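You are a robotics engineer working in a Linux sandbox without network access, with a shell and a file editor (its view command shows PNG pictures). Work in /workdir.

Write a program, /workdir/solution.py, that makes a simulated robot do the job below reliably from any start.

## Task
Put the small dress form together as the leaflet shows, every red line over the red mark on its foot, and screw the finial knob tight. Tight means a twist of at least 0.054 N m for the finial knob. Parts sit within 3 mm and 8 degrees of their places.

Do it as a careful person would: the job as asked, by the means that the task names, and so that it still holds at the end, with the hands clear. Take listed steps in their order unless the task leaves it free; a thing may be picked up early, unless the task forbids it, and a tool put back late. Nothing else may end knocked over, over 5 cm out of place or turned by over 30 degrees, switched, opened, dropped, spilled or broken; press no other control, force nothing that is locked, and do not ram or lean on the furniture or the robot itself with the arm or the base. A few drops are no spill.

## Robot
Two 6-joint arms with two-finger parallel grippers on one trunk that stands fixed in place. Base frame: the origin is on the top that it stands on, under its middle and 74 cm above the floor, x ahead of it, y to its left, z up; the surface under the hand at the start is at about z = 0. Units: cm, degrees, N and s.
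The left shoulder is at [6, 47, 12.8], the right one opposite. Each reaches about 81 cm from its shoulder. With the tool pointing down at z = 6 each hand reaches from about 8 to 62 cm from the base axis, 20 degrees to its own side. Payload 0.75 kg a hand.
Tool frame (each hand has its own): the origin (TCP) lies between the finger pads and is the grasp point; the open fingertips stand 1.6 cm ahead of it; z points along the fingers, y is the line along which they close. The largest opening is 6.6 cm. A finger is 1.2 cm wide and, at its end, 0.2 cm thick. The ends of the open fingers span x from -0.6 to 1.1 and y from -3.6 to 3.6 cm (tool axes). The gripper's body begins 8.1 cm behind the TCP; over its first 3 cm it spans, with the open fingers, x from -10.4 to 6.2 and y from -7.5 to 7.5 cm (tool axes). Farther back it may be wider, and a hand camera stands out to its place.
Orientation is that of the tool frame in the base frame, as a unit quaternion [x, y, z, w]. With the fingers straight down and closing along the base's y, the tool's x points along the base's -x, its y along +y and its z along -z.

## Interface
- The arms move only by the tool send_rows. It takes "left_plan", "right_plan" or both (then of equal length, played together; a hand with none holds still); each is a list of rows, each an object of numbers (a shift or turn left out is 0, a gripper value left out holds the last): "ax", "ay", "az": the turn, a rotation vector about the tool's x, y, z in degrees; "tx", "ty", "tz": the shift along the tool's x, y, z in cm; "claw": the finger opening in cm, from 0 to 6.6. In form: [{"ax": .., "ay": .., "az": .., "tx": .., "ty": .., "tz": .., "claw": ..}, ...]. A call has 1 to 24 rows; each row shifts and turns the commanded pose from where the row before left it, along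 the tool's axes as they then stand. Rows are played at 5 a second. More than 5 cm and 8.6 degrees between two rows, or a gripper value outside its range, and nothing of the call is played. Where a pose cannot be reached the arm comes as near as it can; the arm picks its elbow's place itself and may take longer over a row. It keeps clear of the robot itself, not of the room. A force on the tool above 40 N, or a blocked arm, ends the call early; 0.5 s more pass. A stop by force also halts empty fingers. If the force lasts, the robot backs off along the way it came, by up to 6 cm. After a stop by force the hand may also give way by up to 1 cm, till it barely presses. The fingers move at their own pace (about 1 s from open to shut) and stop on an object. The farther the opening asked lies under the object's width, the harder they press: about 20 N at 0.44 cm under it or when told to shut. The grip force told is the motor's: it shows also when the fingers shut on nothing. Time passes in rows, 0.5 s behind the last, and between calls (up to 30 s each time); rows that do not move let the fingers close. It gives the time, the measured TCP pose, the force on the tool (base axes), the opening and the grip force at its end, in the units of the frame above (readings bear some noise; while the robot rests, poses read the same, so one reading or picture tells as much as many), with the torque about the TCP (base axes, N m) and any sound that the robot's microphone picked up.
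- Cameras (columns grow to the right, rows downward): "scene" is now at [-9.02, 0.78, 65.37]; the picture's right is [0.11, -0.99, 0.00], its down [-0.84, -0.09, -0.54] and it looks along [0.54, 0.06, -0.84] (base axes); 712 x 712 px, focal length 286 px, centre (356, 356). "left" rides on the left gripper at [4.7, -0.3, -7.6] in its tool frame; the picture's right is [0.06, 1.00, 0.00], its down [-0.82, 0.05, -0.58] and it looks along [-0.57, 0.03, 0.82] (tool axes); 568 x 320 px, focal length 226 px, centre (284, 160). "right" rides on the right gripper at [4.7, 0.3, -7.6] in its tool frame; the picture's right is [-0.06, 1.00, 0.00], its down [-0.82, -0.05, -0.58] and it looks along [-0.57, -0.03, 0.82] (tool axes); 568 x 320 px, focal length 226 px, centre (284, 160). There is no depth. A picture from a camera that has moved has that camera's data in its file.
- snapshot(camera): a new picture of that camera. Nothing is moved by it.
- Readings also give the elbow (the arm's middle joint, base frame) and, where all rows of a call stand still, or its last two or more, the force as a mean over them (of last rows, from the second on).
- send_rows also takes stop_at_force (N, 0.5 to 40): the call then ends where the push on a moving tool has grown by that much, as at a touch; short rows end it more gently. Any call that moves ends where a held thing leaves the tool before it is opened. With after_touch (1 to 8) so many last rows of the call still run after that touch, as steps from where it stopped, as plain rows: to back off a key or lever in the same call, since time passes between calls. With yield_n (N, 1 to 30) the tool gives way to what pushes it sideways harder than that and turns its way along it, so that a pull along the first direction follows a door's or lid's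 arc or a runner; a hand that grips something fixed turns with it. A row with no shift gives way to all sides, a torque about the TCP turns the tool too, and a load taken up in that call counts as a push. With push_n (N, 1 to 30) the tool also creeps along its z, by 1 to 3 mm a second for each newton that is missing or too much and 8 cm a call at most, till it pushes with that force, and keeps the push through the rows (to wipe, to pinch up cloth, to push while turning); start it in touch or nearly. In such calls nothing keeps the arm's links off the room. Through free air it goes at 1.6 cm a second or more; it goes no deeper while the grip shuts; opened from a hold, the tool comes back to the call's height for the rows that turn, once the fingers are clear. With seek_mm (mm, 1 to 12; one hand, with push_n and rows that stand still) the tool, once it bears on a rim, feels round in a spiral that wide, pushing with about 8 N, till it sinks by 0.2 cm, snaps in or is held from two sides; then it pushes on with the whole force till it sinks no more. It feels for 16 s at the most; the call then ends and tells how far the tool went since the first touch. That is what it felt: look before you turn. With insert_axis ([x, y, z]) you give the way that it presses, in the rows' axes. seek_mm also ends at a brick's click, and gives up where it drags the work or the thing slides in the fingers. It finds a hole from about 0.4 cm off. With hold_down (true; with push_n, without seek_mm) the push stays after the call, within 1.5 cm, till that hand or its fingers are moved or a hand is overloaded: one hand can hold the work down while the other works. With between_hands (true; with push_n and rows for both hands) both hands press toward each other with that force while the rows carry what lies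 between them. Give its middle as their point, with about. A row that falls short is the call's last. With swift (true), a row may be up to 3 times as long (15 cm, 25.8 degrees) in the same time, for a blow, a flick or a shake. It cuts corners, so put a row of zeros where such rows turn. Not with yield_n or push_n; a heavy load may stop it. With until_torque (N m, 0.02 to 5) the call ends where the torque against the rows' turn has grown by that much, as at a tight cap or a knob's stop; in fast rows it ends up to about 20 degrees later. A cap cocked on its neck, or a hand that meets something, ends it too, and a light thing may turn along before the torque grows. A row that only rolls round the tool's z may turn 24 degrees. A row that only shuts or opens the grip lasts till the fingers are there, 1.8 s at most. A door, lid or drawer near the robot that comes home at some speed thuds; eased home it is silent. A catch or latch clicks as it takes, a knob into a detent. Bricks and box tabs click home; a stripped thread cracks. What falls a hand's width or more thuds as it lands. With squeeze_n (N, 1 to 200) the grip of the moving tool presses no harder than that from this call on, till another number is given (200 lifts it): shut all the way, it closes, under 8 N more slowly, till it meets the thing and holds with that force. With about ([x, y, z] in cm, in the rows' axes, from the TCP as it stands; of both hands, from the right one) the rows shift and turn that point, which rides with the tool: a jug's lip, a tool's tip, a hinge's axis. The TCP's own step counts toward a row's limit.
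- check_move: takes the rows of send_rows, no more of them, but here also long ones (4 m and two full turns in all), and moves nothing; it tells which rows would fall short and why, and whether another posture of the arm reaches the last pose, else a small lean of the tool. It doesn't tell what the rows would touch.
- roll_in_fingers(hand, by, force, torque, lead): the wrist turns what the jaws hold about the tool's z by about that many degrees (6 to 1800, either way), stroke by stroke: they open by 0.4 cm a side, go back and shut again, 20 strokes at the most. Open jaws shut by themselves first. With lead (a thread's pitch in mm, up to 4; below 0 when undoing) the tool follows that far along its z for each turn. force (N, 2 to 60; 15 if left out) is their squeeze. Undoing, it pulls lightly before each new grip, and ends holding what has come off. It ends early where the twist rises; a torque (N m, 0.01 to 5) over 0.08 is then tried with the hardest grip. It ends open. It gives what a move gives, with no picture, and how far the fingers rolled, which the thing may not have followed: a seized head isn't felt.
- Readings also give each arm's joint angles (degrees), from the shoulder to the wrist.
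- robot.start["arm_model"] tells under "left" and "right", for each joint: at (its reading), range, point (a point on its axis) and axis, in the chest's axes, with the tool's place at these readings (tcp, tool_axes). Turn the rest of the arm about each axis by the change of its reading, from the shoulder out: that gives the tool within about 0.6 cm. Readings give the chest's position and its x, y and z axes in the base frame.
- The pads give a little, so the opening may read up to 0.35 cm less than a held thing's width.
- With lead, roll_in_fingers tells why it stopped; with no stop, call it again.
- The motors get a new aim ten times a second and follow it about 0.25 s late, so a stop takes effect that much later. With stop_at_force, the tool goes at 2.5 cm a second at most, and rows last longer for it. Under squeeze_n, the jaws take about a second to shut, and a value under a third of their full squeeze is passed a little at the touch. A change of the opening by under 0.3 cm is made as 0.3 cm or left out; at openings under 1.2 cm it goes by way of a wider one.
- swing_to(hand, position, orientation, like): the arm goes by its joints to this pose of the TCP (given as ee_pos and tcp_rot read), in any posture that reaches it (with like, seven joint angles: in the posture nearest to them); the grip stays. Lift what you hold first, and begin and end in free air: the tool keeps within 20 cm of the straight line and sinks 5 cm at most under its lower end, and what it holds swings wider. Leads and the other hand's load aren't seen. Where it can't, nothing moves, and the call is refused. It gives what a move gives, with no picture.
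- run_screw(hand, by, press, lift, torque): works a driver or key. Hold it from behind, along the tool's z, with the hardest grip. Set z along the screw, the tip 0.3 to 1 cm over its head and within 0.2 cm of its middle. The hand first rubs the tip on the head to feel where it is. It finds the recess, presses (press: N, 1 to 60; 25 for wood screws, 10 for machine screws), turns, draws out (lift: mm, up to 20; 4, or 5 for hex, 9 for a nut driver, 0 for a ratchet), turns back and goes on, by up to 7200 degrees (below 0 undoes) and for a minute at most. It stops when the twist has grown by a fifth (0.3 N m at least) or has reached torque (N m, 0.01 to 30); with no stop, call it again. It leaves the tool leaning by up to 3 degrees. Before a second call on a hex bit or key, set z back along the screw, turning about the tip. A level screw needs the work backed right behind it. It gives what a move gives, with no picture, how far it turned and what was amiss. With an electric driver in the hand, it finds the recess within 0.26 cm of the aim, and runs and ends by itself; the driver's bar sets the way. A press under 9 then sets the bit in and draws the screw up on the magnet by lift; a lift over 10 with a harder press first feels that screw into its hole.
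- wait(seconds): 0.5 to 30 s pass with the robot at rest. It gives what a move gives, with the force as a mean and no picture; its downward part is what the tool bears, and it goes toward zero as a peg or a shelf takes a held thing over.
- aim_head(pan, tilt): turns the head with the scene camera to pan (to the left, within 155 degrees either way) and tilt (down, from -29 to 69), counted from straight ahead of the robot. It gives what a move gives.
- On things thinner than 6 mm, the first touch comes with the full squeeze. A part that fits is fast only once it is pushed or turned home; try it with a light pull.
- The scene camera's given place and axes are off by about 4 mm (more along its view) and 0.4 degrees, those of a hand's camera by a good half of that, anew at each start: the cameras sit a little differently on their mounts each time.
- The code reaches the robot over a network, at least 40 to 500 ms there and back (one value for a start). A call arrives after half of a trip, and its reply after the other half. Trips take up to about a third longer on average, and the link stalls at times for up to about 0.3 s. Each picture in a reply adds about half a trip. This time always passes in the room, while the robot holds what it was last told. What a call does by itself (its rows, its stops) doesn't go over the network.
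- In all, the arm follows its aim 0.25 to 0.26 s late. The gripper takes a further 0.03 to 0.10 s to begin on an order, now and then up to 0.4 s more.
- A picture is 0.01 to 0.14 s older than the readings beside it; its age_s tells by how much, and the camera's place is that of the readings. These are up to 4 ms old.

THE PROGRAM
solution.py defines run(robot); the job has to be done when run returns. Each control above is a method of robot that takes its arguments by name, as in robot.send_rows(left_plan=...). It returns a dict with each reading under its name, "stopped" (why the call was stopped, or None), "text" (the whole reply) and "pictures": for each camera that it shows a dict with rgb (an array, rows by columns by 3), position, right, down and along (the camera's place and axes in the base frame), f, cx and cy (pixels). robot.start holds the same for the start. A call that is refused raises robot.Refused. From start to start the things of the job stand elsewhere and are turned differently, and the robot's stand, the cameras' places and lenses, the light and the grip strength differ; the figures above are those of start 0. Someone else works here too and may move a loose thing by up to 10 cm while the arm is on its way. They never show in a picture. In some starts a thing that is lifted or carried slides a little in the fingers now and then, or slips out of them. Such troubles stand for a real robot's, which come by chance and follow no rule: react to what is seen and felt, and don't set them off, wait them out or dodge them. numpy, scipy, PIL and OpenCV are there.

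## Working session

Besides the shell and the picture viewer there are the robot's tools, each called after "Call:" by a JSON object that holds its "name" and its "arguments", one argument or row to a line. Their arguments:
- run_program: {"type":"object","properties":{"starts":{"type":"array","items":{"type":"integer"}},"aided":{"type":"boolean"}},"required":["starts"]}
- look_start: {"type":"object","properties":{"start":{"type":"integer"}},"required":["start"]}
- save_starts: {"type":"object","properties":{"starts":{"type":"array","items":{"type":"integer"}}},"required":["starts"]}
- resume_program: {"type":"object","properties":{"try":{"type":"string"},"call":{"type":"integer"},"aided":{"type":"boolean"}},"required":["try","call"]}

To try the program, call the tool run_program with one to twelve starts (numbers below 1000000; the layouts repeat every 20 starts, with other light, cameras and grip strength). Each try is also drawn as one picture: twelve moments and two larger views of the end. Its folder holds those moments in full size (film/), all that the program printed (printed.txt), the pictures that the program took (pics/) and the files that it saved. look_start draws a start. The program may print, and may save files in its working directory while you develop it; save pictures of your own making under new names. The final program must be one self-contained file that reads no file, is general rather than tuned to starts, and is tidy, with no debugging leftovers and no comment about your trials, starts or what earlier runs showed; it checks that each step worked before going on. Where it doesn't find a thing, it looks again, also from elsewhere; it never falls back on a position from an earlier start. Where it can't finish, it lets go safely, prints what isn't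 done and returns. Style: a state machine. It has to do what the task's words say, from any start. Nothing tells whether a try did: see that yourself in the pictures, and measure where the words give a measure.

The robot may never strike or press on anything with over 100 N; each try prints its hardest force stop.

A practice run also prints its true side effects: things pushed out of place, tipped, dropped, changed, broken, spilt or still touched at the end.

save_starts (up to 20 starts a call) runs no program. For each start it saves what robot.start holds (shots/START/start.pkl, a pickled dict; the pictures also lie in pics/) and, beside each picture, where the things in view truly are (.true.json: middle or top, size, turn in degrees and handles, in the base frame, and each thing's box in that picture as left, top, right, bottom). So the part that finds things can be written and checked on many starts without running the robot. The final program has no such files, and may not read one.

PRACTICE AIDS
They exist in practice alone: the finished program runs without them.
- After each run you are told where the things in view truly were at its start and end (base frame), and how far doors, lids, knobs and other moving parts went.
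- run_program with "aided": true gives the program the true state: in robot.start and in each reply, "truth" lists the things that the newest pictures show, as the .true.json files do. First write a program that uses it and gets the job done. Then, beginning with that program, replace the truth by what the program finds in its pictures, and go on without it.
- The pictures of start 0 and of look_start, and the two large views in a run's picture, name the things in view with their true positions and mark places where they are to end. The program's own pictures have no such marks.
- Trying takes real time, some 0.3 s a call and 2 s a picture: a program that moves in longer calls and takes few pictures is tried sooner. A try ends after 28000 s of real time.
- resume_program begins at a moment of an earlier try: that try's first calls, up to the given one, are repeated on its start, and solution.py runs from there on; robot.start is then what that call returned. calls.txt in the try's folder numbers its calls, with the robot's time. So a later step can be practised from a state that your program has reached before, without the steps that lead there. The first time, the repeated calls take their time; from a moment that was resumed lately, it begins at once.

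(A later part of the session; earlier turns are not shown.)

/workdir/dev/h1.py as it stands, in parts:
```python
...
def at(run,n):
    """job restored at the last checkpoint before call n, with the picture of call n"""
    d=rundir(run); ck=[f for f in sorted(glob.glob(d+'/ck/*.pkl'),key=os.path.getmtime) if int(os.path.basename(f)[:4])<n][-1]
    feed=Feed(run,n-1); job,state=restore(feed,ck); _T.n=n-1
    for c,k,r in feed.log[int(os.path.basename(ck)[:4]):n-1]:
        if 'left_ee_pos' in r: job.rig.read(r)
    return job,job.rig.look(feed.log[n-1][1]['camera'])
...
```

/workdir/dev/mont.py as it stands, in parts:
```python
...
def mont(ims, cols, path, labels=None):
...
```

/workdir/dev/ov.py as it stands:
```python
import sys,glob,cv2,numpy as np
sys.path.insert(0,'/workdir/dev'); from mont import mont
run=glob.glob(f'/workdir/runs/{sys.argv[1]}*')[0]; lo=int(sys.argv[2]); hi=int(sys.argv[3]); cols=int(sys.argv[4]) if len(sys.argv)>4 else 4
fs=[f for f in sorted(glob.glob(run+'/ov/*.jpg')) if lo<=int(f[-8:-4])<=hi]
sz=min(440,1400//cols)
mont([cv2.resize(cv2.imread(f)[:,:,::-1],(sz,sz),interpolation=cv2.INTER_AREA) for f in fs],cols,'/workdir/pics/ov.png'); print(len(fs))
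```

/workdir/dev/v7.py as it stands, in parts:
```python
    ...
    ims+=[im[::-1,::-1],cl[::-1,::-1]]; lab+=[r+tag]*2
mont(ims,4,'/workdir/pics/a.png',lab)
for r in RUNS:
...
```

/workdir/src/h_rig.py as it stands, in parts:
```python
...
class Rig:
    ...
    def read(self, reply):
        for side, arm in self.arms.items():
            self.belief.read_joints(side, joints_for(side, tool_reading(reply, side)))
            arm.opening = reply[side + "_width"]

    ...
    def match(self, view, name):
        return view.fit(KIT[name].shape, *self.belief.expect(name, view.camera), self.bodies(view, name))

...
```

```bash
cd /workdir; cat > dev/tr.sh <<'E'
#!/bin/bash
# usage: tr.sh RUN [lo hi] : states only, or everything between two call numbers
f=$(ls -d /workdir/runs/$1)/trace.txt
if [ -z "$2" ]; then grep -v '^  \[[0-9]*\] [lrs] ' $f | grep -v 'CHOOSE -> EXAMINE\|EXAMINE -> CHOOSE\|REACH -> GRASP\|ALIGN -> INSERT\|INSERT -> RELEASE\|SCREW -> SCREW\|extra twist' | sed 's/ sd \[[^]]*\]//; s/ F=None//; s/ cpu 0\.[0-9]//' | cut -c1-${W:-170}
else awk -v lo=$2 -v hi=$3 '{ if (match($0,/\[[0-9]+/)) { n=substr($0,RSTART+1,RLENGTH-1)+0 } if (n>=lo && n<=hi) print }' $f | cut -c1-${W:-260}; fi
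E
chmod +x dev/tr.sh; dev/tr.sh 020_start60 | head -60
```

```text
[10 12s] WAKE -> SURVEY  cpu 1.1
[11 12s] SURVEY -> CHOOSE  cpu 2.7
[31 69s] KNOWN foot d0.1 t0/0 y-1 | colu d0.2 t0/0 y-1 | hem  d0.3 t0/0 y0 | hip d0.1 t0/0 y0 | wais d0.2 t1/0 y-1 | bust d0.2 t0/0 y1 | shou d0.3 t0/0 y-0 | neck d0.1 t0
[31 69s] CHOOSE -> REACH foot left fits=False from [38.95  4.01] tilt 0 to [26.51 13.98] tilt 0 hand tilt 0/0
[45 95s] GRASP -> SLIDE foot w=1.19 inhand [-0.06 -0.   -0.02]
[53 115s] SLIDE -> CHOOSE 
[53 115s] CHOOSE -> REACH column left fits=True from [23.04  3.97] tilt 0 to [26.56 14.23] tilt 0 hand tilt 0/0
[63 130s] GRASP -> ALIGN column w=1.09 inhand [-0.1   0.02 -0.3 ]
[86 158s] RELEASE -> CHOOSE column astray [ 0.02 -0.01  0.01 -0.11  0.22  0.3 ] true [26.7, 14.2, 6.4] yaw -107.0 tilt 0
[86 158s] CHOOSE -> REACH hem cage left fits=True from [26.87 -8.54] tilt 0 to [26.51 14.19] tilt 0 hand tilt 15/15
[100 186s] GRASP -> ALIGN hem cage w=5.08 inhand [ 0.04 -0.04  0.09]
[117 212s] RELEASE -> CHOOSE hem cage astray [ 0.    0.   -0.    0.22 -0.09 -1.22] true [26.7, 14.2, 7.0] yaw -19.0 tilt 0
[117 212s] CHOOSE -> REACH hip left fits=True from [ 38.76 -11.37] tilt 0 to [26.52 14.2 ] tilt 0 hand tilt 30/30
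[129 233s] GRASP -> ALIGN hip w=1.12 inhand [-0.13  0.01 -0.02]
[149 263s] RELEASE -> CHOOSE hip astray [ 0.    0.01 -0.02  0.01 -0.06 -0.11] true [26.7, 14.3, 11.7] yaw -17.0 tilt 0
[149 263s] CHOOSE -> REACH waist left fits=True from [51.63 32.43] tilt 1 to [26.53 14.24] tilt 0 hand tilt 1/0
[160 285s] GRASP -> ALIGN waist w=1.09 inhand [-0.08 -0.01 -0.01]
[177 308s] RELEASE -> CHOOSE waist astray [-0.03 -0.01 -0.    0.07  0.26 -0.31] true [26.7, 14.3, 15.4] yaw -18.0 tilt 0
[177 308s] CHOOSE -> REACH bust left fits=True from [46.18 18.18] tilt 0 to [26.5  14.22] tilt 0 hand tilt 0/0
[187 326s] GRASP -> ALIGN bust w=1.09 inhand [-0.02 -0.01 -0.13]
[207 359s] RELEASE -> CHOOSE bust astray [-0.01  0.01  0.    0.06 -0.16 -0.5 ] true [26.5, 13.9, 19.2] yaw -17.0 tilt 0
[207 359s] CHOOSE -> REACH shoulder right fits=False from [ 24.17 -22.71] tilt 0 to [24.43 -3.62] tilt 0 hand tilt 0/0
[220 382s] GRASP -> SET_DOWN shoulder w=1.09 inhand [-0.05 -0.01  0.01]
[230 398s] SET_DOWN -> CHOOSE 
[230 398s] CHOOSE -> REACH shoulder left fits=True from [24.44 -3.57] tilt 0 to [26.5  14.26] tilt 0 hand tilt 0/0
[244 424s] GRASP -> ALIGN shoulder w=1.09 inhand [0.07 0.01 0.05]
[262 456s] RELEASE -> CHOOSE shoulder astray [-0.02  0.    0.   -0.02  0.07  0.13] true [26.6, 14.1, 23.0] yaw -17.0 tilt 0
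[262 456s] CHOOSE -> REACH neck left fits=True from [41.4  36.84] tilt 0 to [26.46 14.31] tilt 0 hand tilt 0/0
[279 485s] GRASP -> READ_SOCKET neck w=2.51 inhand [ 0.02  0.01 -0.02]
[286 506s] READ_SOCKET -> ALIGN 
ALIGN: the neck and the form are not seen as expected
[293 520s] RECOVER -> SURVEY 
[296 530s] SURVEY -> CHOOSE 
[296 530s] CHOOSE -> CHECK_FORM 
[298 536s] CHECK_FORM -> CHOOSE 
[298 536s] CHOOSE -> SURVEY 
[300 541s] SURVEY -> CHOOSE 
[300 541s] CHOOSE -> READ_SOCKET 
[306 560s] READ_SOCKET -> ALIGN 
ALIGN: the shoulder is not where it was
[312 570s] RECOVER -> SURVEY 
[314 573s] SURVEY -> CHOOSE 
[314 573s] CHOOSE -> CHECK_FORM 
[316 579s] CHECK_FORM -> CHOOSE 
[316 579s] CHOOSE -> READ_SOCKET 
[322 596s] READ_SOCKET -> ALIGN 
ALIGN: the shoulder is not where it was
[328 605s] RECOVER -> SURVEY 
[330 609s] SURVEY -> CHOOSE 
[330 609s] CHOOSE -> CHECK_FORM 
[332 614s] CHECK_FORM -> CHOOSE 
[332 614s] CHOOSE -> READ_SOCKET 
[338 631s] READ_SOCKET -> ALIGN 
ALIGN: the shoulder is not where it was
[344 641s] RECOVER -> SURVEY 
[346 644s] SURVEY -> CHOOSE 
[346 644s] CHOOSE -> CHECK_FORM 
[348 650s] CHECK_FORM -> CHOOSE 
[348 650s] CHOOSE -> READ_SOCKET 
[354 667s] READ_SOCKET -> ALIGN 
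```

```bash
cd /workdir && cat src/g_arm.py src/k_plans.py
```

```text
# ----------------------------------------------------------------------------
# Driving one arm
# ----------------------------------------------------------------------------

# Degrees by which a joint trails its command: friction, and sag for each cm of lever.
FRICTION = np.array([0.15, 0.05, 0.3, 0.08, 0.17, 0.1])
FRICTION_BY_LEVER = np.array([0, 0.017, 0, 0, 0, 0])
SAG_BY_LEVER = np.array([0, 0.031, 0.009, 0.14, 0.02, 0])
LEAST_STEP = np.array([0.03, 0.03, 0.04, 0.08, 0.07, 0.15])
ROWS_PER_CALL = 24


class Trouble(Exception):
    """A step did not go as it should."""


def tool_reading(reply, side):
    return pose(Rotation.from_quat(reply[side + "_tcp_rot"]).as_matrix(), reply[side + "_ee_pos"])


def row_between(before, after):
    step = inverse(before) @ after
    values = np.r_[step[:3, 3], Rotation.from_matrix(step[:3, :3]).as_rotvec(degrees=True)]
    return dict(zip(("tx", "ty", "tz", "ax", "ay", "az"), map(float, values)))


class Arm:
    """Moves an arm through joint angles as they are read, leading each joint by its lag.

    The lag is a sag plus friction against the last motion; both are refined from the readings.
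    """

    def __init__(self, rig, side):
        self.rig, self.side = rig, side
        self.opening = FULL_OPENING
        self.held = None
        self.command = None
        self.lag = np.zeros((6, 2))
        self.lag_doubt = np.tile(np.diag([0.2, 0.04]) ** 2, (6, 1, 1))

    @property
    def joints(self):
        return self.rig.belief.joints[self.side]

    @property
    def tool(self):
        return self.rig.belief.place(self.side)

    def joints_to(self, tool):
        """The readings at which the tool truly is at these poses."""
        belief = self.rig.belief
        return joints_for(self.side, inverse(belief.stand(self.side)) @ tool) - belief.errors(self.side)

    def frames(self, joints):
        belief = self.rig.belief
        stand = belief.stand(self.side)
        return [stand @ frame for frame in link_frames(self.side, joints + belief.errors(self.side))]

    def balls(self, joints, opening=None):
        """Middles and radii of balls round the arm and its load, or round the empty arm so far open."""
        frames = self.frames(joints)
        hand = hand_balls(opening or self.opening)
        if self.held and not opening:
            load = carry(self.rig.belief.values[self.held], KIT[self.held].shape.skin)
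            hand = np.r_[hand, np.c_[load, np.full(len(load), 0.05)]]
        tool, elbow, wrist = frames[-1], frames[1][..., None, :3, 3], frames[2][..., None, :3, 3]
        middles = hand[:, :3] @ np.swapaxes(tool[..., :3, :3], -1, -2) + tool[..., None, :3, 3]
        t = np.linspace(0, 1, 7)[:, None]
        limbs = [elbow + t * (wrist - elbow), elbow + t[1:4] * (SHOULDERS[self.side] - elbow)]
        return np.concatenate([*limbs, middles], -2), np.r_[[4.2] * 10, hand[:, 3]]

    def lowest(self, joints):
        middles, radii = self.balls(joints)
        return (middles[..., 2] - radii).min(-1)

    def take_command(self):
        """Has the robot take a known command, from which later rows are counted."""
        command = self.joints + self.lead(self.joints, 0)
        tool = tool_at(self.side, command)
        self.rig.call("swing_to", hand=self.side, position=tool[:3, 3].tolist(),
                      orientation=Rotation.from_matrix(tool[:3, :3]).as_quat().tolist())
        self.command = command

    def send(self, rows, **options):
        reply = self.rig.call("send_rows", **{self.side + "_plan": rows}, **options)
        if reply["stopped"]:
            self.command = None
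            raise Trouble(f"the {self.side} arm was {reply['stopped']}")
        return reply

    def lead(self, joints, way):
        levers = leverage(self.side, joints)
        friction = FRICTION + FRICTION_BY_LEVER * abs(levers)
        return self.lag[:, 0] - SAG_BY_LEVER * levers + way * (friction + self.lag[:, 1])

    def drive(self, path, learn=True, ease=1):
        """Plays ease rows for each of these joint angles. Nothing is learnt from moves in touch."""
        if self.command is None:
            self.take_command()
        before, way = self.joints, np.zeros(6)
        last, commands = before, []
        for joints in path:
            moves = abs(joints - last) > LEAST_STEP
            way, last = np.where(moves, np.sign(joints - last), way), np.where(moves, joints, last)
            commands.append(joints + self.lead(joints, way))
        poses = [tool_at(self.side, self.command)]
        for command in commands:
            step = offset(tool_at(self.side, command), poses[-1])
            parts = int(max(norm(step[:3]) / 4.8, norm(step[3:]) / 8.4)) + ease
            poses += [nudged(poses[-1], step * k / parts) for k in range(1, parts + 1)]
        rows = list(map(row_between, poses, poses[1:]))
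        for k in range(0, len(rows), ROWS_PER_CALL):
            self.send(rows[k:k + ROWS_PER_CALL])
        self.command = commands[-1]
        if learn:
            self.learn_lag(path[-1] - self.joints, way, abs(path[-1] - before).sum())

    def learn_lag(self, shortfall, way, travel):
        self.lag[:, 0] *= np.exp(-travel / 150)
        self.lag_doubt[:, 0, 0] += (0.04 + 0.002 * min(travel, 60)) ** 2
        for k in np.flatnonzero(way):
            row = np.array([1, way[k]])
            shared = self.lag_doubt[k] @ row
            gain = shared / (row @ shared + 0.08 ** 2)
            self.lag[k] += gain * np.clip(shortfall[k], -0.6, 0.6)
            self.lag_doubt[k] -= np.outer(gain, shared)

    def paced(self, path, speed):
        """Rows along a dense path that gather speed (cm a row) and ease off again."""
        tips = tool_at(self.side, path)[:, :3, 3]
        turned = abs(np.diff(path, axis=0))
        along = np.r_[0, np.cumsum(np.maximum(norm(np.diff(tips, axis=0)), 0.5 * norm(turned)))]
        ends = [0.0]
        while 2 * ends[-1] < along[-1] or len(ends) == 1:
            ends.append(ends[-1] + min(speed, 0.25 * 2 ** (len(ends) - 1)))
        ends = np.array(ends)
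        stations = np.r_[ends[1:], 2 * ends[-1] - ends[-2::-1]] * along[-1] / (2 * ends[-1])
        return np.transpose([np.interp(stations, along, column) for column in path.T])

    def straight(self, tool, speed=1.5, learn=True):
        start = self.tool
        step = offset(tool, start)
        path = self.joints_to(np.array([nudged(start, step * t) for t in np.linspace(0, 1, 12)]))
        if joint_margin(path[-1]) < -6 or abs(np.diff(path, axis=0)).max() > 20:
            raise Trouble(f"the {self.side} arm cannot go straight there")
        self.drive(self.paced(path, speed), learn)

    def miss(self, tool, point=FINGERTIP):
        """How far a point of the tool is from where it would be at this pose, and the angles."""
        now = self.tool
        return np.r_[carry(now, point) - carry(tool, point), offset(now, tool)[3:]]

    def settle(self, tool, within, point=FINGERTIP, tries=6):
        """Corrects until the point is within so much sideways, in height and in angle."""
        for attempt in range(tries):
            miss = self.miss(tool, point)
            if (np.array([norm(miss[:2]), abs(miss[2]), norm(miss[3:])]) < within).all():
                return
            if attempt > 1 and norm(miss[:3]) > 0.6:
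                raise Trouble(f"the {self.side} hand is held back")
            self.drive([self.joints_to(tool)], ease=3)

    def travel(self, goal, speed=3.5):
        """Goes round whatever is in the way to these joint angles."""
        stops = self.rig.route(self, goal)
        path = np.concatenate([np.linspace(a, b, 30) for a, b in zip(stops, stops[1:])])
        self.drive(self.paced(path, speed))

    def roll(self, angle, pace):
        """Turns the last joint alone to angle, by pace degrees a row. Gives the twist at the end."""
        if self.command is None:
            self.take_command()
        by = angle - self.command[5]
        count = min(int(abs(by) / pace) + 1, ROWS_PER_CALL - 2)
        reply = self.send([{"az": float(by / count)}] * count + [{}, {}])
        self.command[5] = angle
        return -float(self.tool[:3, 2] @ reply[self.side + "_wrist_torque"])

    def claw(self, opening, squeeze=200):
        self.send([{"claw": float(min(opening, FULL_OPENING))}, {}], squeeze_n=squeeze)
# ----------------------------------------------------------------------------
# Planning: which hand takes a part how, and where to
# ----------------------------------------------------------------------------

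FINGER_ROOM = 1.5  # how much wider than the part the fingers come to it
BACK_OFF = 3.5  # the straight last stretch to a grip
HOVER = 1.5  # between peg and socket where the carrying ends
EXTRA_MOVE = 2.5  # the cost of putting a part down and taking it up again
SITE_ROOM = 12.5  # what the gripper needs beside the tall form


@dataclass
class Move:
    name: str
    arm: Arm
    grip: np.ndarray  # the tool's pose in the part's frame
    pinch: Pinch
    target: np.ndarray
    fits: bool  # whether it goes on the form, or else on the board


class Grips:
    """All the ways to take a part that lies as it does now."""

    def __init__(self, part, place):
        self.part, self.pinches, poses = part, [], []
        for pinch in part.pinches:
            first = bearing(place[2, :2]) if pinch.sides == ROUND and tilt_of(place) > 5 else 0
            for side in range(pinch.sides):
                for tilt in range(-pinch.most_tilt, pinch.most_tilt + 1, 15):
                    depth = pinch.depth - 0.45 * abs(np.sin(np.radians(tilt)))
                    poses.append(shift(z=pinch.height) @ pointing(first + 360 * side / pinch.sides, tilt)
                                 @ shift(-pinch.across, 0, depth - FINGERTIP[2]))
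                    self.pinches.append(pinch)
        self.poses = np.array(poses)

    def costs(self, rig, arm, places, lift, tilt_cost=1 / 30):
        """For each place and grip, how awkward it is; infinite where it can't be done."""
        tools = np.array(places)[:, None] @ self.poses
        costs = np.full(tools.shape[:2], np.inf)
        parked = PARKED[rig.other(arm).side]
        for pinch in self.part.pinches:
            chosen = (tools[..., 2, 2] < -0.45) & (abs(tools[..., 2, 1]) < 0.3)
            chosen &= np.array([other is pinch for other in self.pinches])
            tool = tools[chosen]
            joints = arm.joints_to(np.array([tool, tool @ shift(z=-BACK_OFF), shift(z=lift) @ tool]))
            margin = np.where(abs(joints - joints[0]).max((0, 2)) < 30, joint_margin(joints).min(0), 0)
            gap = np.zeros(len(tool))
            opening = min(pinch.width + FINGER_ROOM, FULL_OPENING)
            gap[margin > 2] = rig.clearance(arm, joints[:2, margin > 2], opening, [self.part.name], parked).min(0)
            cost = (pinch.cost + tilt_cost * np.degrees(np.arccos(np.minimum(-tool[:, 2, 2], 1)))
                    + 3 * abs(tool[:, 2, 1]) + 4 / np.maximum(margin, 1) + 0.4 / np.maximum(gap + 0.3, 0.1))
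            costs[chosen] = np.where(gap > 0.05, cost, np.inf)
        return costs


def board_spots(rig, rim):
    """Points on the board that keep rim from its edges."""
    xs, ys = (np.linspace(rim - half, half - rim, int(half)) for half in BOARD_SIZE[:2] / 2)
    return carry(rig.belief.place("board"), [(x, y, BOARD_SIZE[2]) for x in xs for y in ys])


def outline_of(rig, name):
    return carry(rig.belief.place(name), KIT[name].shape.skin)[:, :2]


def gaps_to(rig, name, spots):
    """How far upright lines through spots are from a part."""
    return cdist(spots[:, :2], outline_of(rig, name)).min(1)


def track_gaps(rig, points, spots):
    """For each spot and point, the gap that the foot leaves when it slides to that spot."""
    start = rig.belief.place("foot")[:2, 3]
    ways, points = spots[:, None, :2] - start, points[:, :2] - start
    shares = np.clip((ways * points).sum(-1) / ((ways ** 2).sum(-1) + 1e-6), 0, 1)
    return norm(points - shares[..., None] * ways) - KIT["foot"].radius


def crowds(rig, name, spots):
    """Whether a loose part would be in the way of a form at spots, or the form in the way to it."""
    middle = carry(rig.belief.place(name), KIT[name].middle)
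    late = ORDER.index(name) > ORDER.index("hip")
    return ((track_gaps(rig, outline_of(rig, name), spots).min(1) < 0.9)
            | (late & (norm((spots - middle)[:, :2]) < SITE_ROOM)))


def track(rig, site):
    """Poses of the foot on its way to site."""
    foot = rig.belief.place("foot")
    return [nudged(foot, share * offset(site, foot)) for share in np.linspace(0, 1, 7)]


def choose_site(rig):
    """A pose for the foot, where one hand can work the knob from above and the other can watch."""
    foot = rig.belief.place("foot")
    grips = Grips(KIT["foot"], foot)
    spots = board_spots(rig, KIT["foot"].radius + 0.7)
    crowding = sum(EXTRA_MOVE * crowds(rig, name, spots) + 4 / (gaps_to(rig, name, spots) + 1) for name in ORDER[1:])
    best = np.inf, None, None
    for arm in rig.arms.values():
        watcher = SHOULDERS[rig.other(arm).side]
        tops = np.array([shift(*spot) @ shift(z=31.5) @ pointing(bearing(spot - SHOULDERS[arm.side]), 0)
                         for spot in spots])
        margin = joint_margin(arm.joints_to(tops))
        costs = np.where(margin > 3, crowding + norm((spots - watcher)[:, :2]) / 5 + 20 / np.maximum(margin, 1), np.inf)
        spot = spots[costs.argmin()]
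        swivel = wrap(bearing(watcher - spot) + 90 - yaw_of(foot), 180)
        site = shift(*spot) @ turn(2, yaw_of(foot) + swivel)
        cost = costs.min() + min(grips.costs(rig, arm, [foot], 0).min(), 4 * EXTRA_MOVE)
        if cost < best[0]:
            best = cost, arm, site
    if best[1] is None:
        raise Trouble("there is no place to build on")
    return best[1:]


def plan_slide(rig, arm, site):
    """The grip on the foot's peg by which it is drawn to site; it is too heavy to be carried."""
    grips = Grips(KIT["foot"], rig.belief.place("foot"))
    costs = grips.costs(rig, arm, track(rig, site), 0).max(0)
    if not np.isfinite(costs.min()):
        raise Trouble("the foot cannot be drawn to its place")
    return Move("foot", arm, grips.poses[costs.argmin()], grips.pinches[costs.argmin()], site, False)


def free_spots(rig, name, site):
    """A few spots on the board, well apart, where a part can wait."""
    part = KIT[name]
    spots = board_spots(rig, part.radius + 0.7)
    gaps = np.min([gaps_to(rig, other, spots) for other in rig.found - {name}]
                  + [track_gaps(rig, spots, site[None, :3, 3])[0]], axis=0) - part.radius
    gaps = np.minimum(gaps, norm((spots - site[:3, 3])[:, :2]) - SITE_ROOM + 1)
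    reach = np.max([norm((spots - shoulder)[:, :2]) for shoulder in SHOULDERS.values()], axis=0)
    costs = np.where(gaps > 1.5, 6 / np.maximum(gaps, 1) + np.maximum(reach - 52, 0) / 6, np.inf)
    chosen = []
    while len(chosen) < 8 and np.isfinite(costs.min()):
        chosen.append((spots[costs.argmin()], 1 / gaps[costs.argmin()]))
        costs[norm(spots - chosen[-1][0]) < 6] = np.inf
    return chosen


def seat_of(rig, name):
    """The pose that a part is to have on its carrier."""
    part = KIT[name]
    carrier = rig.belief.place(part.carrier) @ shift(z=part.seat)
    astray = wrap(yaw_of(carrier) - yaw_of(rig.belief.place("foot")))
    return levelled(carrier) @ turn(2, -np.clip(astray, -1, 1))


def last_costs(rig, arm, grips):
    """The poses in which the part may end, and the costs of bringing it there with each grip."""
    part = grips.part
    seats = [seat_of(rig, part.name) @ turn(2, 360 * k / part.symmetry) for k in range(part.symmetry)]
    if part.pinches[0].sides == ROUND:
        seats = [seats[0] @ turn(2, angle) for angle in range(0, 360, 45)]
    costs = grips.costs(rig, arm, seats, part.sink + HOVER, 1 / 12)
    tools = np.array(seats)[:, None] @ grips.poses
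    sight = unit((seats[0][:3, 3] - SHOULDERS[rig.other(arm).side]) * (1, 1, 0))
    costs += 1.5 * (1 - abs(tools[..., :3, 1] @ sight))
    costs[:, [pinch is not part.pinches[0] for pinch in grips.pinches]] = np.inf
    if part.pinches[0].sides == ROUND:
        costs[tools[..., 2, 2] > -0.999] = np.inf
    return seats, costs


def plan_move(rig, name, builder, site, clear_only=False):
    """The first of the few moves that bring a part to its place, or only out of the way."""
    part, place = KIT[name], rig.belief.place(name)
    grips = Grips(part, place)
    arms = list(rig.arms.values())
    ends, end_costs = last_costs(rig, builder, grips) if not clear_only else (None, None)
    here = [grips.costs(rig, arm, [place], 3)[0] for arm in arms]
    direct = np.inf if clear_only else here[arms.index(builder)] + end_costs
    if np.min(direct) > 2 * EXTRA_MOVE:
        spots = free_spots(rig, name, site)
        for rests in ([np.eye(4)], [np.eye(4), *lying_rests(part, place)]):
            stops = [shift(*spot) @ turn(2, angle) @ rest for spot, _ in spots
                     for angle in range(0, 360, 45) for rest in rests]
            if not stops:
                break
            tolls = EXTRA_MOVE + np.repeat([toll for _, toll in spots], len(stops) // len(spots))
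            costs = [grips.costs(rig, arm, stops, 3) for arm in arms]
            if clear_only:
                onward = np.array([0 if tilt_of(stop) < 1 else np.inf for stop in stops])
                onward = onward + np.minimum(costs[arms.index(builder)].min(1), 2 * EXTRA_MOVE)
            else:
                onward = (costs[arms.index(builder)] + end_costs.min(0)).min(1)
            for _ in range(2):
                leaving = [(cost + (tolls + onward)[:, None]).min(0) for cost in costs]
                onward = np.min([onward] + [(cost + rest).min(1) for cost, rest in zip(costs, leaving)], axis=0)
            totals = np.array([first + cost + (tolls + onward)[:, None] for first, cost in zip(here, costs)])
            if totals.min() < np.min(direct):
                hand, stop, grip = np.unravel_index(totals.argmin(), totals.shape)
                return Move(name, arms[hand], grips.poses[grip], grips.pinches[grip], stops[stop], False)
            if np.isfinite(np.min(direct)):
                break
    if not np.isfinite(np.min(direct)):
        raise Trouble(f"no hand can bring the {name} to its place")
    end, grip = np.unravel_index(direct.argmin(), direct.shape)
    return Move(name, builder, grips.poses[grip], grips.pinches[grip], ends[end], True)


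def plan_set_down(rig, move, site):
    """A place on the board for the part in the hand, upright if that can be done."""
    part, place = KIT[move.name], rig.belief.place(move.name)
    grips = Grips(part, place)
    grips.poses, grips.pinches = inverse(rig.belief.values[move.name])[None], [move.pinch]
    spots = free_spots(rig, move.name, site)
    for rest in (np.eye(4), *lying_rests(part, place)):
        stops = [shift(*spot) @ turn(2, angle) @ rest for spot, _ in spots for angle in range(0, 360, 30)]
        costs = grips.costs(rig, move.arm, stops, 3)[:, 0] if stops else [np.inf]
        if np.isfinite(np.min(costs)):
            return Move(move.name, move.arm, grips.poses[0], move.pinch, stops[np.argmin(costs)], False)
    raise Trouble(f"there is no room to put the {move.name} down")


def lying_rests(part, place):
    """A round part on its side, with the same side up as now."""
    if part.pinches[-1].sides != ROUND:
        return []
    tilt = min(part.shape.rests, key=lambda tilt: abs(tilt - 90))
    rot = turn(1, -tilt) @ turn(2, -bearing(place[2, :2]))
    skin = carry(rot, part.shape.skin)
    return [shift(-skin[:, 0].mean(), 0, -skin[:, 2].min()) @ rot]
```

```bash
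cd /workdir && dev/tr.sh 020_start60 279 312; python dev/ov.py 020_start60 279 312
```

```text
  [279] l neck n=139 share=0.71 moved=[ 0.04 -0.01  0.    1.09  0.33 -0.43]
[279 485s] GRASP -> READ_SOCKET neck w=2.51 inhand [ 0.02  0.01 -0.02] cpu 0.1
  [284] l neck n=129 share=0.84 moved=[ 0.02  0.05  0.03 -0.82  0.23 -0.73]
[286 506s] READ_SOCKET -> ALIGN  cpu 0.3
  [289] l neck n=134 share=0.72 moved=[-0.01 -0.01 -0.07  0.03 -0.88 -0.02]
  [289] l shoulder n=137 share=0.64 moved=[ 0.    0.    0.02 -0.04  0.03 -0.03]
  [289] l bust n=36 share=0.49 moved=[-0.01 -0.01  0.01 -0.01 -0.   -0.16]
  [290] r neck not in view
  [290] r shoulder n=181 share=0.74 moved=[-0.    0.01 -0.02 -0.01  0.09 -0.08]
  [290] r bust n=133 share=0.78 moved=[ 0.01 -0.04 -0.   -0.04  0.03 -0.03]
ALIGN: the neck and the form are not seen as expected
  [293] l neck n=134 share=0.63 moved=[-0.01 -0.01 -0.02 -0.2   0.11 -0.  ]
[293 520s] RECOVER -> SURVEY  cpu 0.1
[296 530s] SURVEY -> CHOOSE  cpu 0.3
[296 530s] CHOOSE -> CHECK_FORM  cpu 0.0
  [298] r bust n=178 share=0.53 moved=[-0.01 -0.08 -0.   -0.01  0.    0.06]
[298 536s] CHECK_FORM -> CHOOSE  cpu 0.1
[298 536s] CHOOSE -> SURVEY  cpu 0.0
[300 541s] SURVEY -> CHOOSE  cpu 0.5
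[300 541s] CHOOSE -> READ_SOCKET  cpu 0.0
  [304] l neck n=125 share=0.84 moved=[-0.05 -0.1  -0.11 -0.17  0.25 -0.25]
[306 560s] READ_SOCKET -> ALIGN  cpu 0.2
ALIGN: the shoulder is not where it was
  [312] l neck n=130 share=0.73 moved=[ 0.02  0.01 -0.09  0.4   0.8  -0.01]
[312 570s] RECOVER -> SURVEY  cpu 0.1
8
```

View /workdir/pics/ov.png

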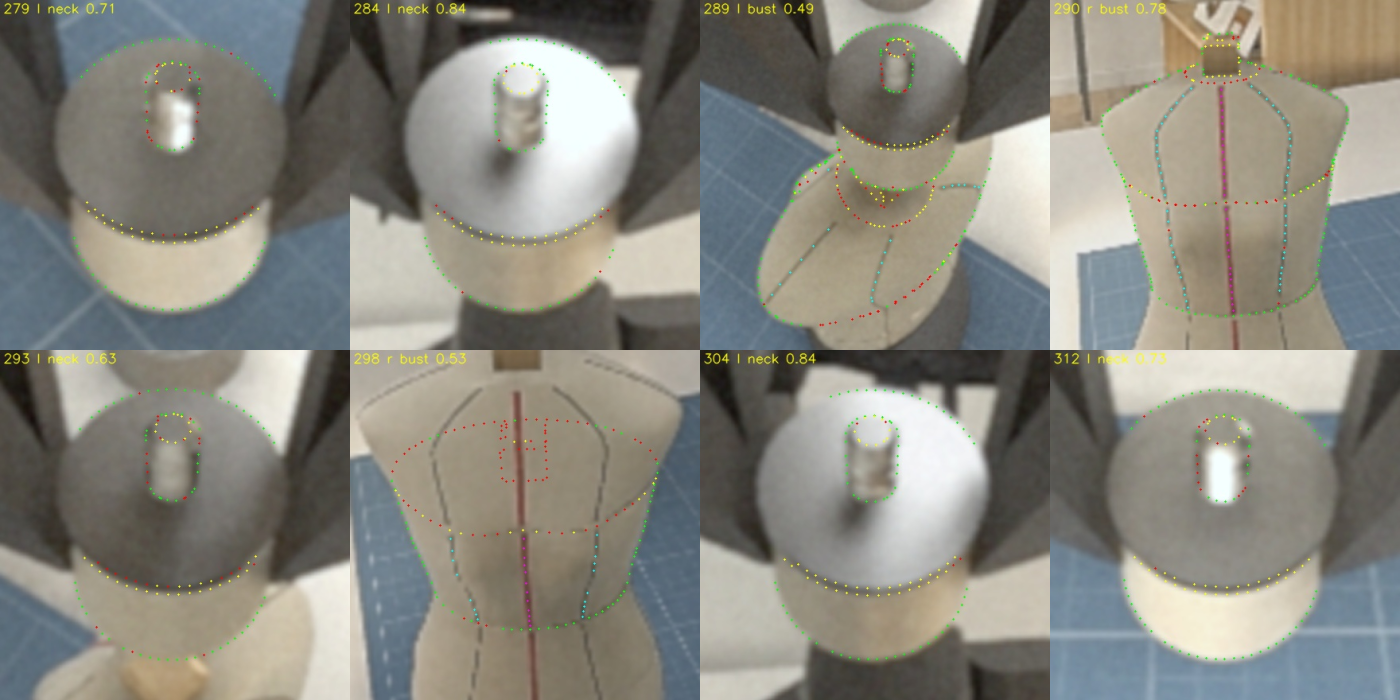

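```bash
cd /workdir && cat > dev/see.py <<'E'
# usage: see.py RUN n1 n2 ... : raw pictures with the covered mask and believed parts
exec(open('/workdir/dev/h1.py').read())
os.chdir('/tmp'); run=sys.argv[1]; ims=[]
for n in map(int,sys.argv[2:]):
    job,v=at(run,n); im=(255*np.clip(v.rgb/230,0,1)**.7).astype(np.uint8); z=1 if v.camera[0]=='s' else 1.22
    im=cv2.resize(im,None,fx=z,fy=z,interpolation=cv2.INTER_CUBIC)
    cs=cv2.findContours(cv2.resize(v.covered,im.shape[1::-1],interpolation=cv2.INTER_NEAREST),cv2.RETR_LIST,cv2.CHAIN_APPROX_NONE)[0]; cv2.drawContours(im,cs,-1,(255,0,0),1)
    im=np.ascontiguousarray(im[::-1,::-1]) if v.camera[0]!='s' else im[170:560,10:703].copy()
    cv2.putText(im,f'{n} {v.camera}',(4,16),0,.55,(255,255,0),1,cv2.LINE_AA); ims.append(im)
mont(ims,2,'/workdir/pics/a.png')
E
python dev/see.py 020_start60 285 290 296 298; dev/tr.sh 020_start61 | head -90
```

```text
[10 12s] WAKE -> SURVEY  cpu 1.1
[11 12s] SURVEY -> CHOOSE  cpu 3.1
[36 81s] KNOWN foot d0.2 t0/0 y-0 | colu d0.2 t0/0 y2 | hem  d0.3 t0/0 y-0 | hip d0.3 t0/0 y-0 | wais d6.2 t0/0 y-7 | bust d0.2 t0/0 y-0 | shou d0.1 t2/0 y-1 | neck d0.2 
[36 81s] CHOOSE -> REACH foot right fits=False from [40.61 -1.91] tilt 0 to [ 31.09 -16.31] tilt 0 hand tilt 15/15
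REACH: the waist is not where it was
[42 93s] RECOVER -> SURVEY 
[45 99s] SURVEY -> CHOOSE 
[47 104s] CHOOSE -> REACH foot right fits=False from [40.61 -1.9 ] tilt 0 to [ 31.09 -16.31] tilt 0 hand tilt 15/15
[58 123s] GRASP -> SLIDE foot w=1.18 inhand [ 0.07  0.   -0.07]
[66 144s] SLIDE -> CHOOSE 
[66 144s] CHOOSE -> REACH column right fits=True from [ 23.24 -11.99] tilt 0 to [ 31.21 -16.21] tilt 0 hand tilt 0/0
[77 161s] GRASP -> ALIGN column w=1.1 inhand [-0.03 -0.   -0.15]
[102 194s] RELEASE -> CHOOSE column astray [ 0.01 -0.01  0.02 -0.16 -0.02 -0.25] true [31.1, -16.1, 6.4] yaw -67.0 tilt 0
[102 194s] CHOOSE -> REACH hem cage right fits=True from [26.18  0.36] tilt 0 to [ 31.19 -16.21] tilt 0 hand tilt 0/0
GRASP: the hem cage has not come up with the hand
[115 215s] RECOVER -> SURVEY 
[118 222s] SURVEY -> CHOOSE 
[118 222s] CHOOSE -> CHECK_FORM 
[120 227s] CHECK_FORM -> CHOOSE 
[120 227s] CHOOSE -> ALIGN 
  [121] send_rows -> stopped in row 14 (left hand): the force on the tool passed its limit at 40 N (the readings are from after the stop) (hand on the other arm); the com
ALIGN: the right arm was stopped in row 14 (left hand): the force on the tool passed its limit at 40 N (the readings are from after the stop) (hand on the other arm); the
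[126 236s] RECOVER -> SURVEY 
[129 245s] SURVEY -> CHOOSE 
[129 245s] CHOOSE -> CHECK_FORM 
[131 250s] CHECK_FORM -> CHOOSE 
[131 250s] CHOOSE -> ALIGN 
[147 270s] RELEASE -> CHOOSE hem cage astray [ 0.02  0.01 -0.    0.11  0.07 -0.21] true [31.0, -16.2, 7.0] yaw 22.0 tilt 0
[147 270s] CHOOSE -> REACH hip right fits=True from [ 48.85 -24.47] tilt 0 to [ 31.17 -16.22] tilt 0 hand tilt 0/0
[158 287s] GRASP -> ALIGN hip w=1.1 inhand [-0.01 -0.   -0.06]
[190 326s] INSERT -> ALIGN hip astray [ 0.02  0.01  1.81 -0.32  0.    0.84] F=[0.9, -0.9, -3.1] true [31.2, -16.4, 13.6] yaw -158.0 tilt 0
[218 348s] RELEASE -> CHOOSE hip astray [ 0.    0.   -0.02 -0.03  0.11  0.62] true [31.1, -16.3, 11.7] yaw -158.0 tilt 0
[218 348s] CHOOSE -> REACH waist left fits=False from [44.41 30.84] tilt 0 to [26.35  1.32] tilt 0 hand tilt 0/0
[232 371s] GRASP -> SET_DOWN waist w=1.1 inhand [ 0.06 -0.02 -0.1 ]
[242 388s] SET_DOWN -> CHOOSE 
[242 388s] CHOOSE -> REACH waist right fits=True from [26.3   1.48] tilt 0 to [ 31.2  -16.25] tilt 0 hand tilt 0/0
[258 413s] GRASP -> ALIGN waist w=1.1 inhand [ 0.09 -0.06 -0.18]
[289 449s] RELEASE -> CHOOSE waist astray [ 0.02 -0.   -0.   -0.02 -0.19  1.39] true [31.1, -16.2, 15.4] yaw -157.0 tilt 0
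[289 449s] CHOOSE -> REACH bust left fits=False from [47.22  9.9 ] tilt 0 to [26.02  1.35] tilt 0 hand tilt 0/0
[305 475s] GRASP -> SET_DOWN bust w=1.1 inhand [-0.09 -0.02  0.11]
  [307] send_rows -> stopped in row 14 (left hand): the held thing left the tool; the commanded pose is now the measured one | left joints allow a turn about the tool's z
SET_DOWN: the left arm was stopped in row 14 (left hand): the held thing left the tool; the commanded pose is now the measured one
[309 484s] RECOVER -> SURVEY 
[313 492s] SURVEY -> CHOOSE 
[315 498s] CHOOSE -> CHECK_FORM 
[318 508s] CHECK_FORM -> CHOOSE 
[318 508s] CHOOSE -> REACH bust right fits=True from [35.94  3.8 ] tilt 0 to [ 31.18 -16.26] tilt 0 hand tilt 15/15
[333 532s] GRASP -> ALIGN bust w=1.1 inhand [ 0.27 -0.05 -0.16]
[347 554s] INSERT -> ALIGN bust astray [ 0.07  0.02  1.54  0.28 -0.38 -0.03] F=[-4.0, -5.7, -4.0] true [30.8, -15.9, 20.8] yaw -157.0 tilt 1
[362 568s] RELEASE -> CHOOSE bust astray [ 0.01 -0.   -0.01  0.05  0.   -0.33] true [30.9, -15.8, 19.2] yaw -157.0 tilt 0
[362 568s] CHOOSE -> REACH shoulder right fits=True from [ 22.16 -26.36] tilt 2 to [ 31.15 -16.27] tilt 0 hand tilt 2/0
[374 591s] GRASP -> ALIGN shoulder w=1.1 inhand [ 0.21 -0.05  0.08]
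[396 624s] RELEASE -> CHOOSE shoulder astray [-0.01 -0.02  0.    0.04  0.1   0.03] true [31.0, -15.9, 23.0] yaw -157.0 tilt 0
[396 624s] CHOOSE -> REACH neck left fits=False from [37.09 21.9 ] tilt 0 to [23.74  1.63] tilt 0 hand tilt 0/0 cpu 1.0
[409 646s] GRASP -> SET_DOWN neck w=2.5 inhand [-0.02 -0.02 -0.1 ]
[420 664s] SET_DOWN -> CHOOSE 
[420 664s] CHOOSE -> REACH neck right fits=True from [23.7   1.69] tilt 0 to [ 31.16 -16.25] tilt 0 hand tilt 0/0
[437 691s] GRASP -> READ_SOCKET neck w=2.48 inhand [ 0.06 -0.06 -0.06]
[442 707s] READ_SOCKET -> ALIGN 
[461 735s] RELEASE -> CHOOSE neck astray [-0.02 -0.   -0.   -0.04 -0.12 -0.03] true [31.1, -16.1, 25.7] yaw 112.0 tilt 0
[461 735s] CHOOSE -> REACH knob right fits=True from [ 40.74 -37.91] tilt 0 to [ 31.16 -16.25] tilt 0 hand tilt 0/0
[474 759s] GRASP -> ALIGN knob w=2.58 inhand [ 0.04 -0.04 -0.17]
ALIGN: the knob and the form are not seen as expected
[481 774s] RECOVER -> SURVEY 
[485 786s] SURVEY -> CHOOSE 
[485 786s] CHOOSE -> CHECK_FORM 
[487 791s] CHECK_FORM -> CHOOSE 
[487 791s] CHOOSE -> SURVEY 
[489 796s] SURVEY -> CHOOSE  cpu 1.0
[489 796s] CHOOSE -> SURVEY 
[490 796s] SURVEY -> SWEEP 
[503 823s] SWEEP -> SURVEY 
[505 827s] SURVEY -> SWEEP 
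[518 852s] SWEEP -> SURVEY 
[520 856s] SURVEY -> SWEEP 
[533 882s] SWEEP -> SURVEY 
SURVEY: not found: bust
[533 882s] SURVEY -> LEAVE 
[545 900s] SET_DOWN -> CHOOSE 
[549 912s] LEAVE -> DONE 
Not done: these parts are not fitted or not tight: bust, shoulder, neck, knob
```

View /workdir/pics/a.png

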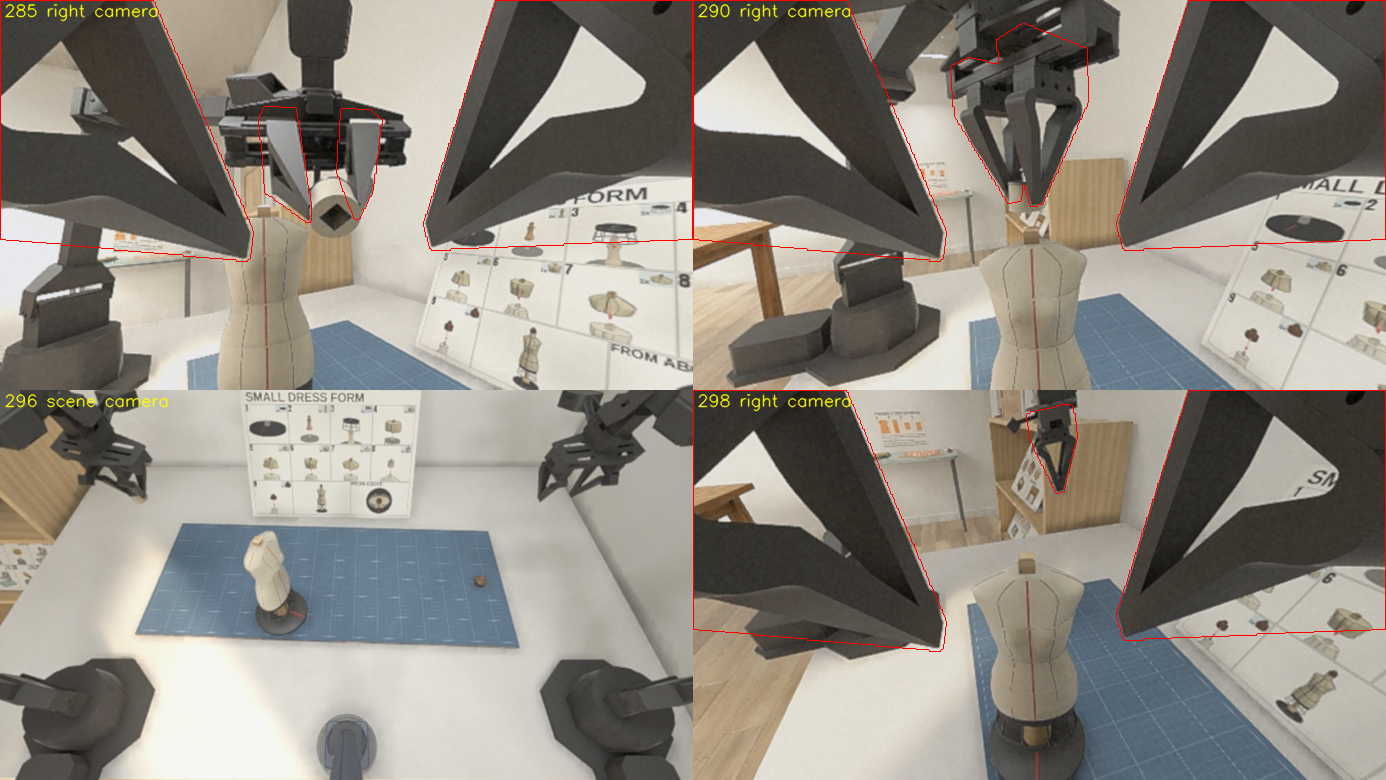

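```bash
cd /workdir && dev/tr.sh 020_start61 474 490; python - <<'E'
import pickle,numpy as np
log=pickle.load(open('/workdir/runs/020_start61/log.pkl','rb'))
for i in range(474,490):
    c,k,r=log[i]; print(i+1,c,list(k)[0],len(list(k.values())[0]) if c=='send_rows' else list(k.values())[0],r.get('left_ee_pos'),r.get('right_ee_pos'),r.get('sound'))
E
python dev/see.py 020_start61 477 478 481 485 487 489
```

```text
  [474] r knob n=129 share=0.69 moved=[ 0.03  0.03  0.1  -0.16  0.97  0.02]
[474 759s] GRASP -> ALIGN knob w=2.58 inhand [ 0.04 -0.04 -0.17] cpu 0.1
  [478] r knob n=130 share=0.69 moved=[ 0.02  0.03  0.03  0.48 -0.49  0.12]
  [478] r neck n=77 share=0.58 moved=[ 0.    0.03 -0.02 -0.02  0.02  0.  ]
  [478] r shoulder n=102 share=0.52 moved=[0.01 0.01 0.01 0.05 0.05 0.08]
  [479] l knob not in view
  [479] l neck n=86 share=0.70 moved=[ 0.01 -0.01 -0.03  0.01  0.02 -0.01]
  [479] l shoulder n=135 share=0.58 moved=[-0.    0.02  0.    0.02  0.03  0.01]
ALIGN: the knob and the form are not seen as expected
  [481] r knob n=132 share=0.68 moved=[ 0.01  0.01  0.01  0.04 -0.09 -0.  ]
[481 774s] RECOVER -> SURVEY  cpu 0.1
[485 786s] SURVEY -> CHOOSE  cpu 0.3
[485 786s] CHOOSE -> CHECK_FORM  cpu 0.0
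  [487] l waist n=180 share=0.52 moved=[ 0.   -0.03  0.   -0.02  0.03 -0.05]
[487 791s] CHECK_FORM -> CHOOSE  cpu 0.1
[487 791s] CHOOSE -> SURVEY  cpu 0.0
[489 796s] SURVEY -> CHOOSE  cpu 1.0
[489 796s] CHOOSE -> SURVEY  cpu 0.0
[490 796s] SURVEY -> SWEEP  cpu 0.6
475 send_rows right_plan 8 [38.69, 38.09, 24.82] [40.68, -38.21, 9.54] None
476 send_rows right_plan 22 [38.66, 38.09, 24.83] [31.35, -16.55, 30.56] None
477 send_rows left_plan 22 [34.89, -4.14, 30.28] [31.37, -16.51, 30.58] None
478 snapshot camera right None None None
479 snapshot camera left None None None
480 wait seconds 1 [34.89, -4.17, 30.29] [31.39, -16.48, 30.61] None
481 snapshot camera right None None None
482 send_rows left_plan 22 [38.71, 38.04, 24.8] [31.4, -16.45, 30.61] None
483 send_rows right_plan 24 [38.68, 38.07, 24.75] [39.44, -35.75, 25.98] None
484 send_rows right_plan 6 [38.66, 38.08, 24.75] [39.32, -38.19, 24.66] None
485 snapshot camera scene None None None
486 send_rows left_plan 20 [28.99, -6.01, 24.19] [39.27, -38.22, 24.66] None
487 snapshot camera left None None None
488 send_rows left_plan 20 [38.79, 38.13, 24.82] [39.25, -38.21, 24.65] None
489 snapshot camera scene None None None
490 snapshot camera scene None None NoneTraceback (most recent call last):
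  File "/workdir/dev/see.py", line 5, in <module>
    job,v=at(run,n); im=(255*np.clip(v.rgb/230,0,1)**.7).astype(np.uint8); z=1 if v.camera[0]=='s' else 1.22
          ~~^^^^^^^
  File "<string>", line 26, in at
KeyError: 'camera'
```

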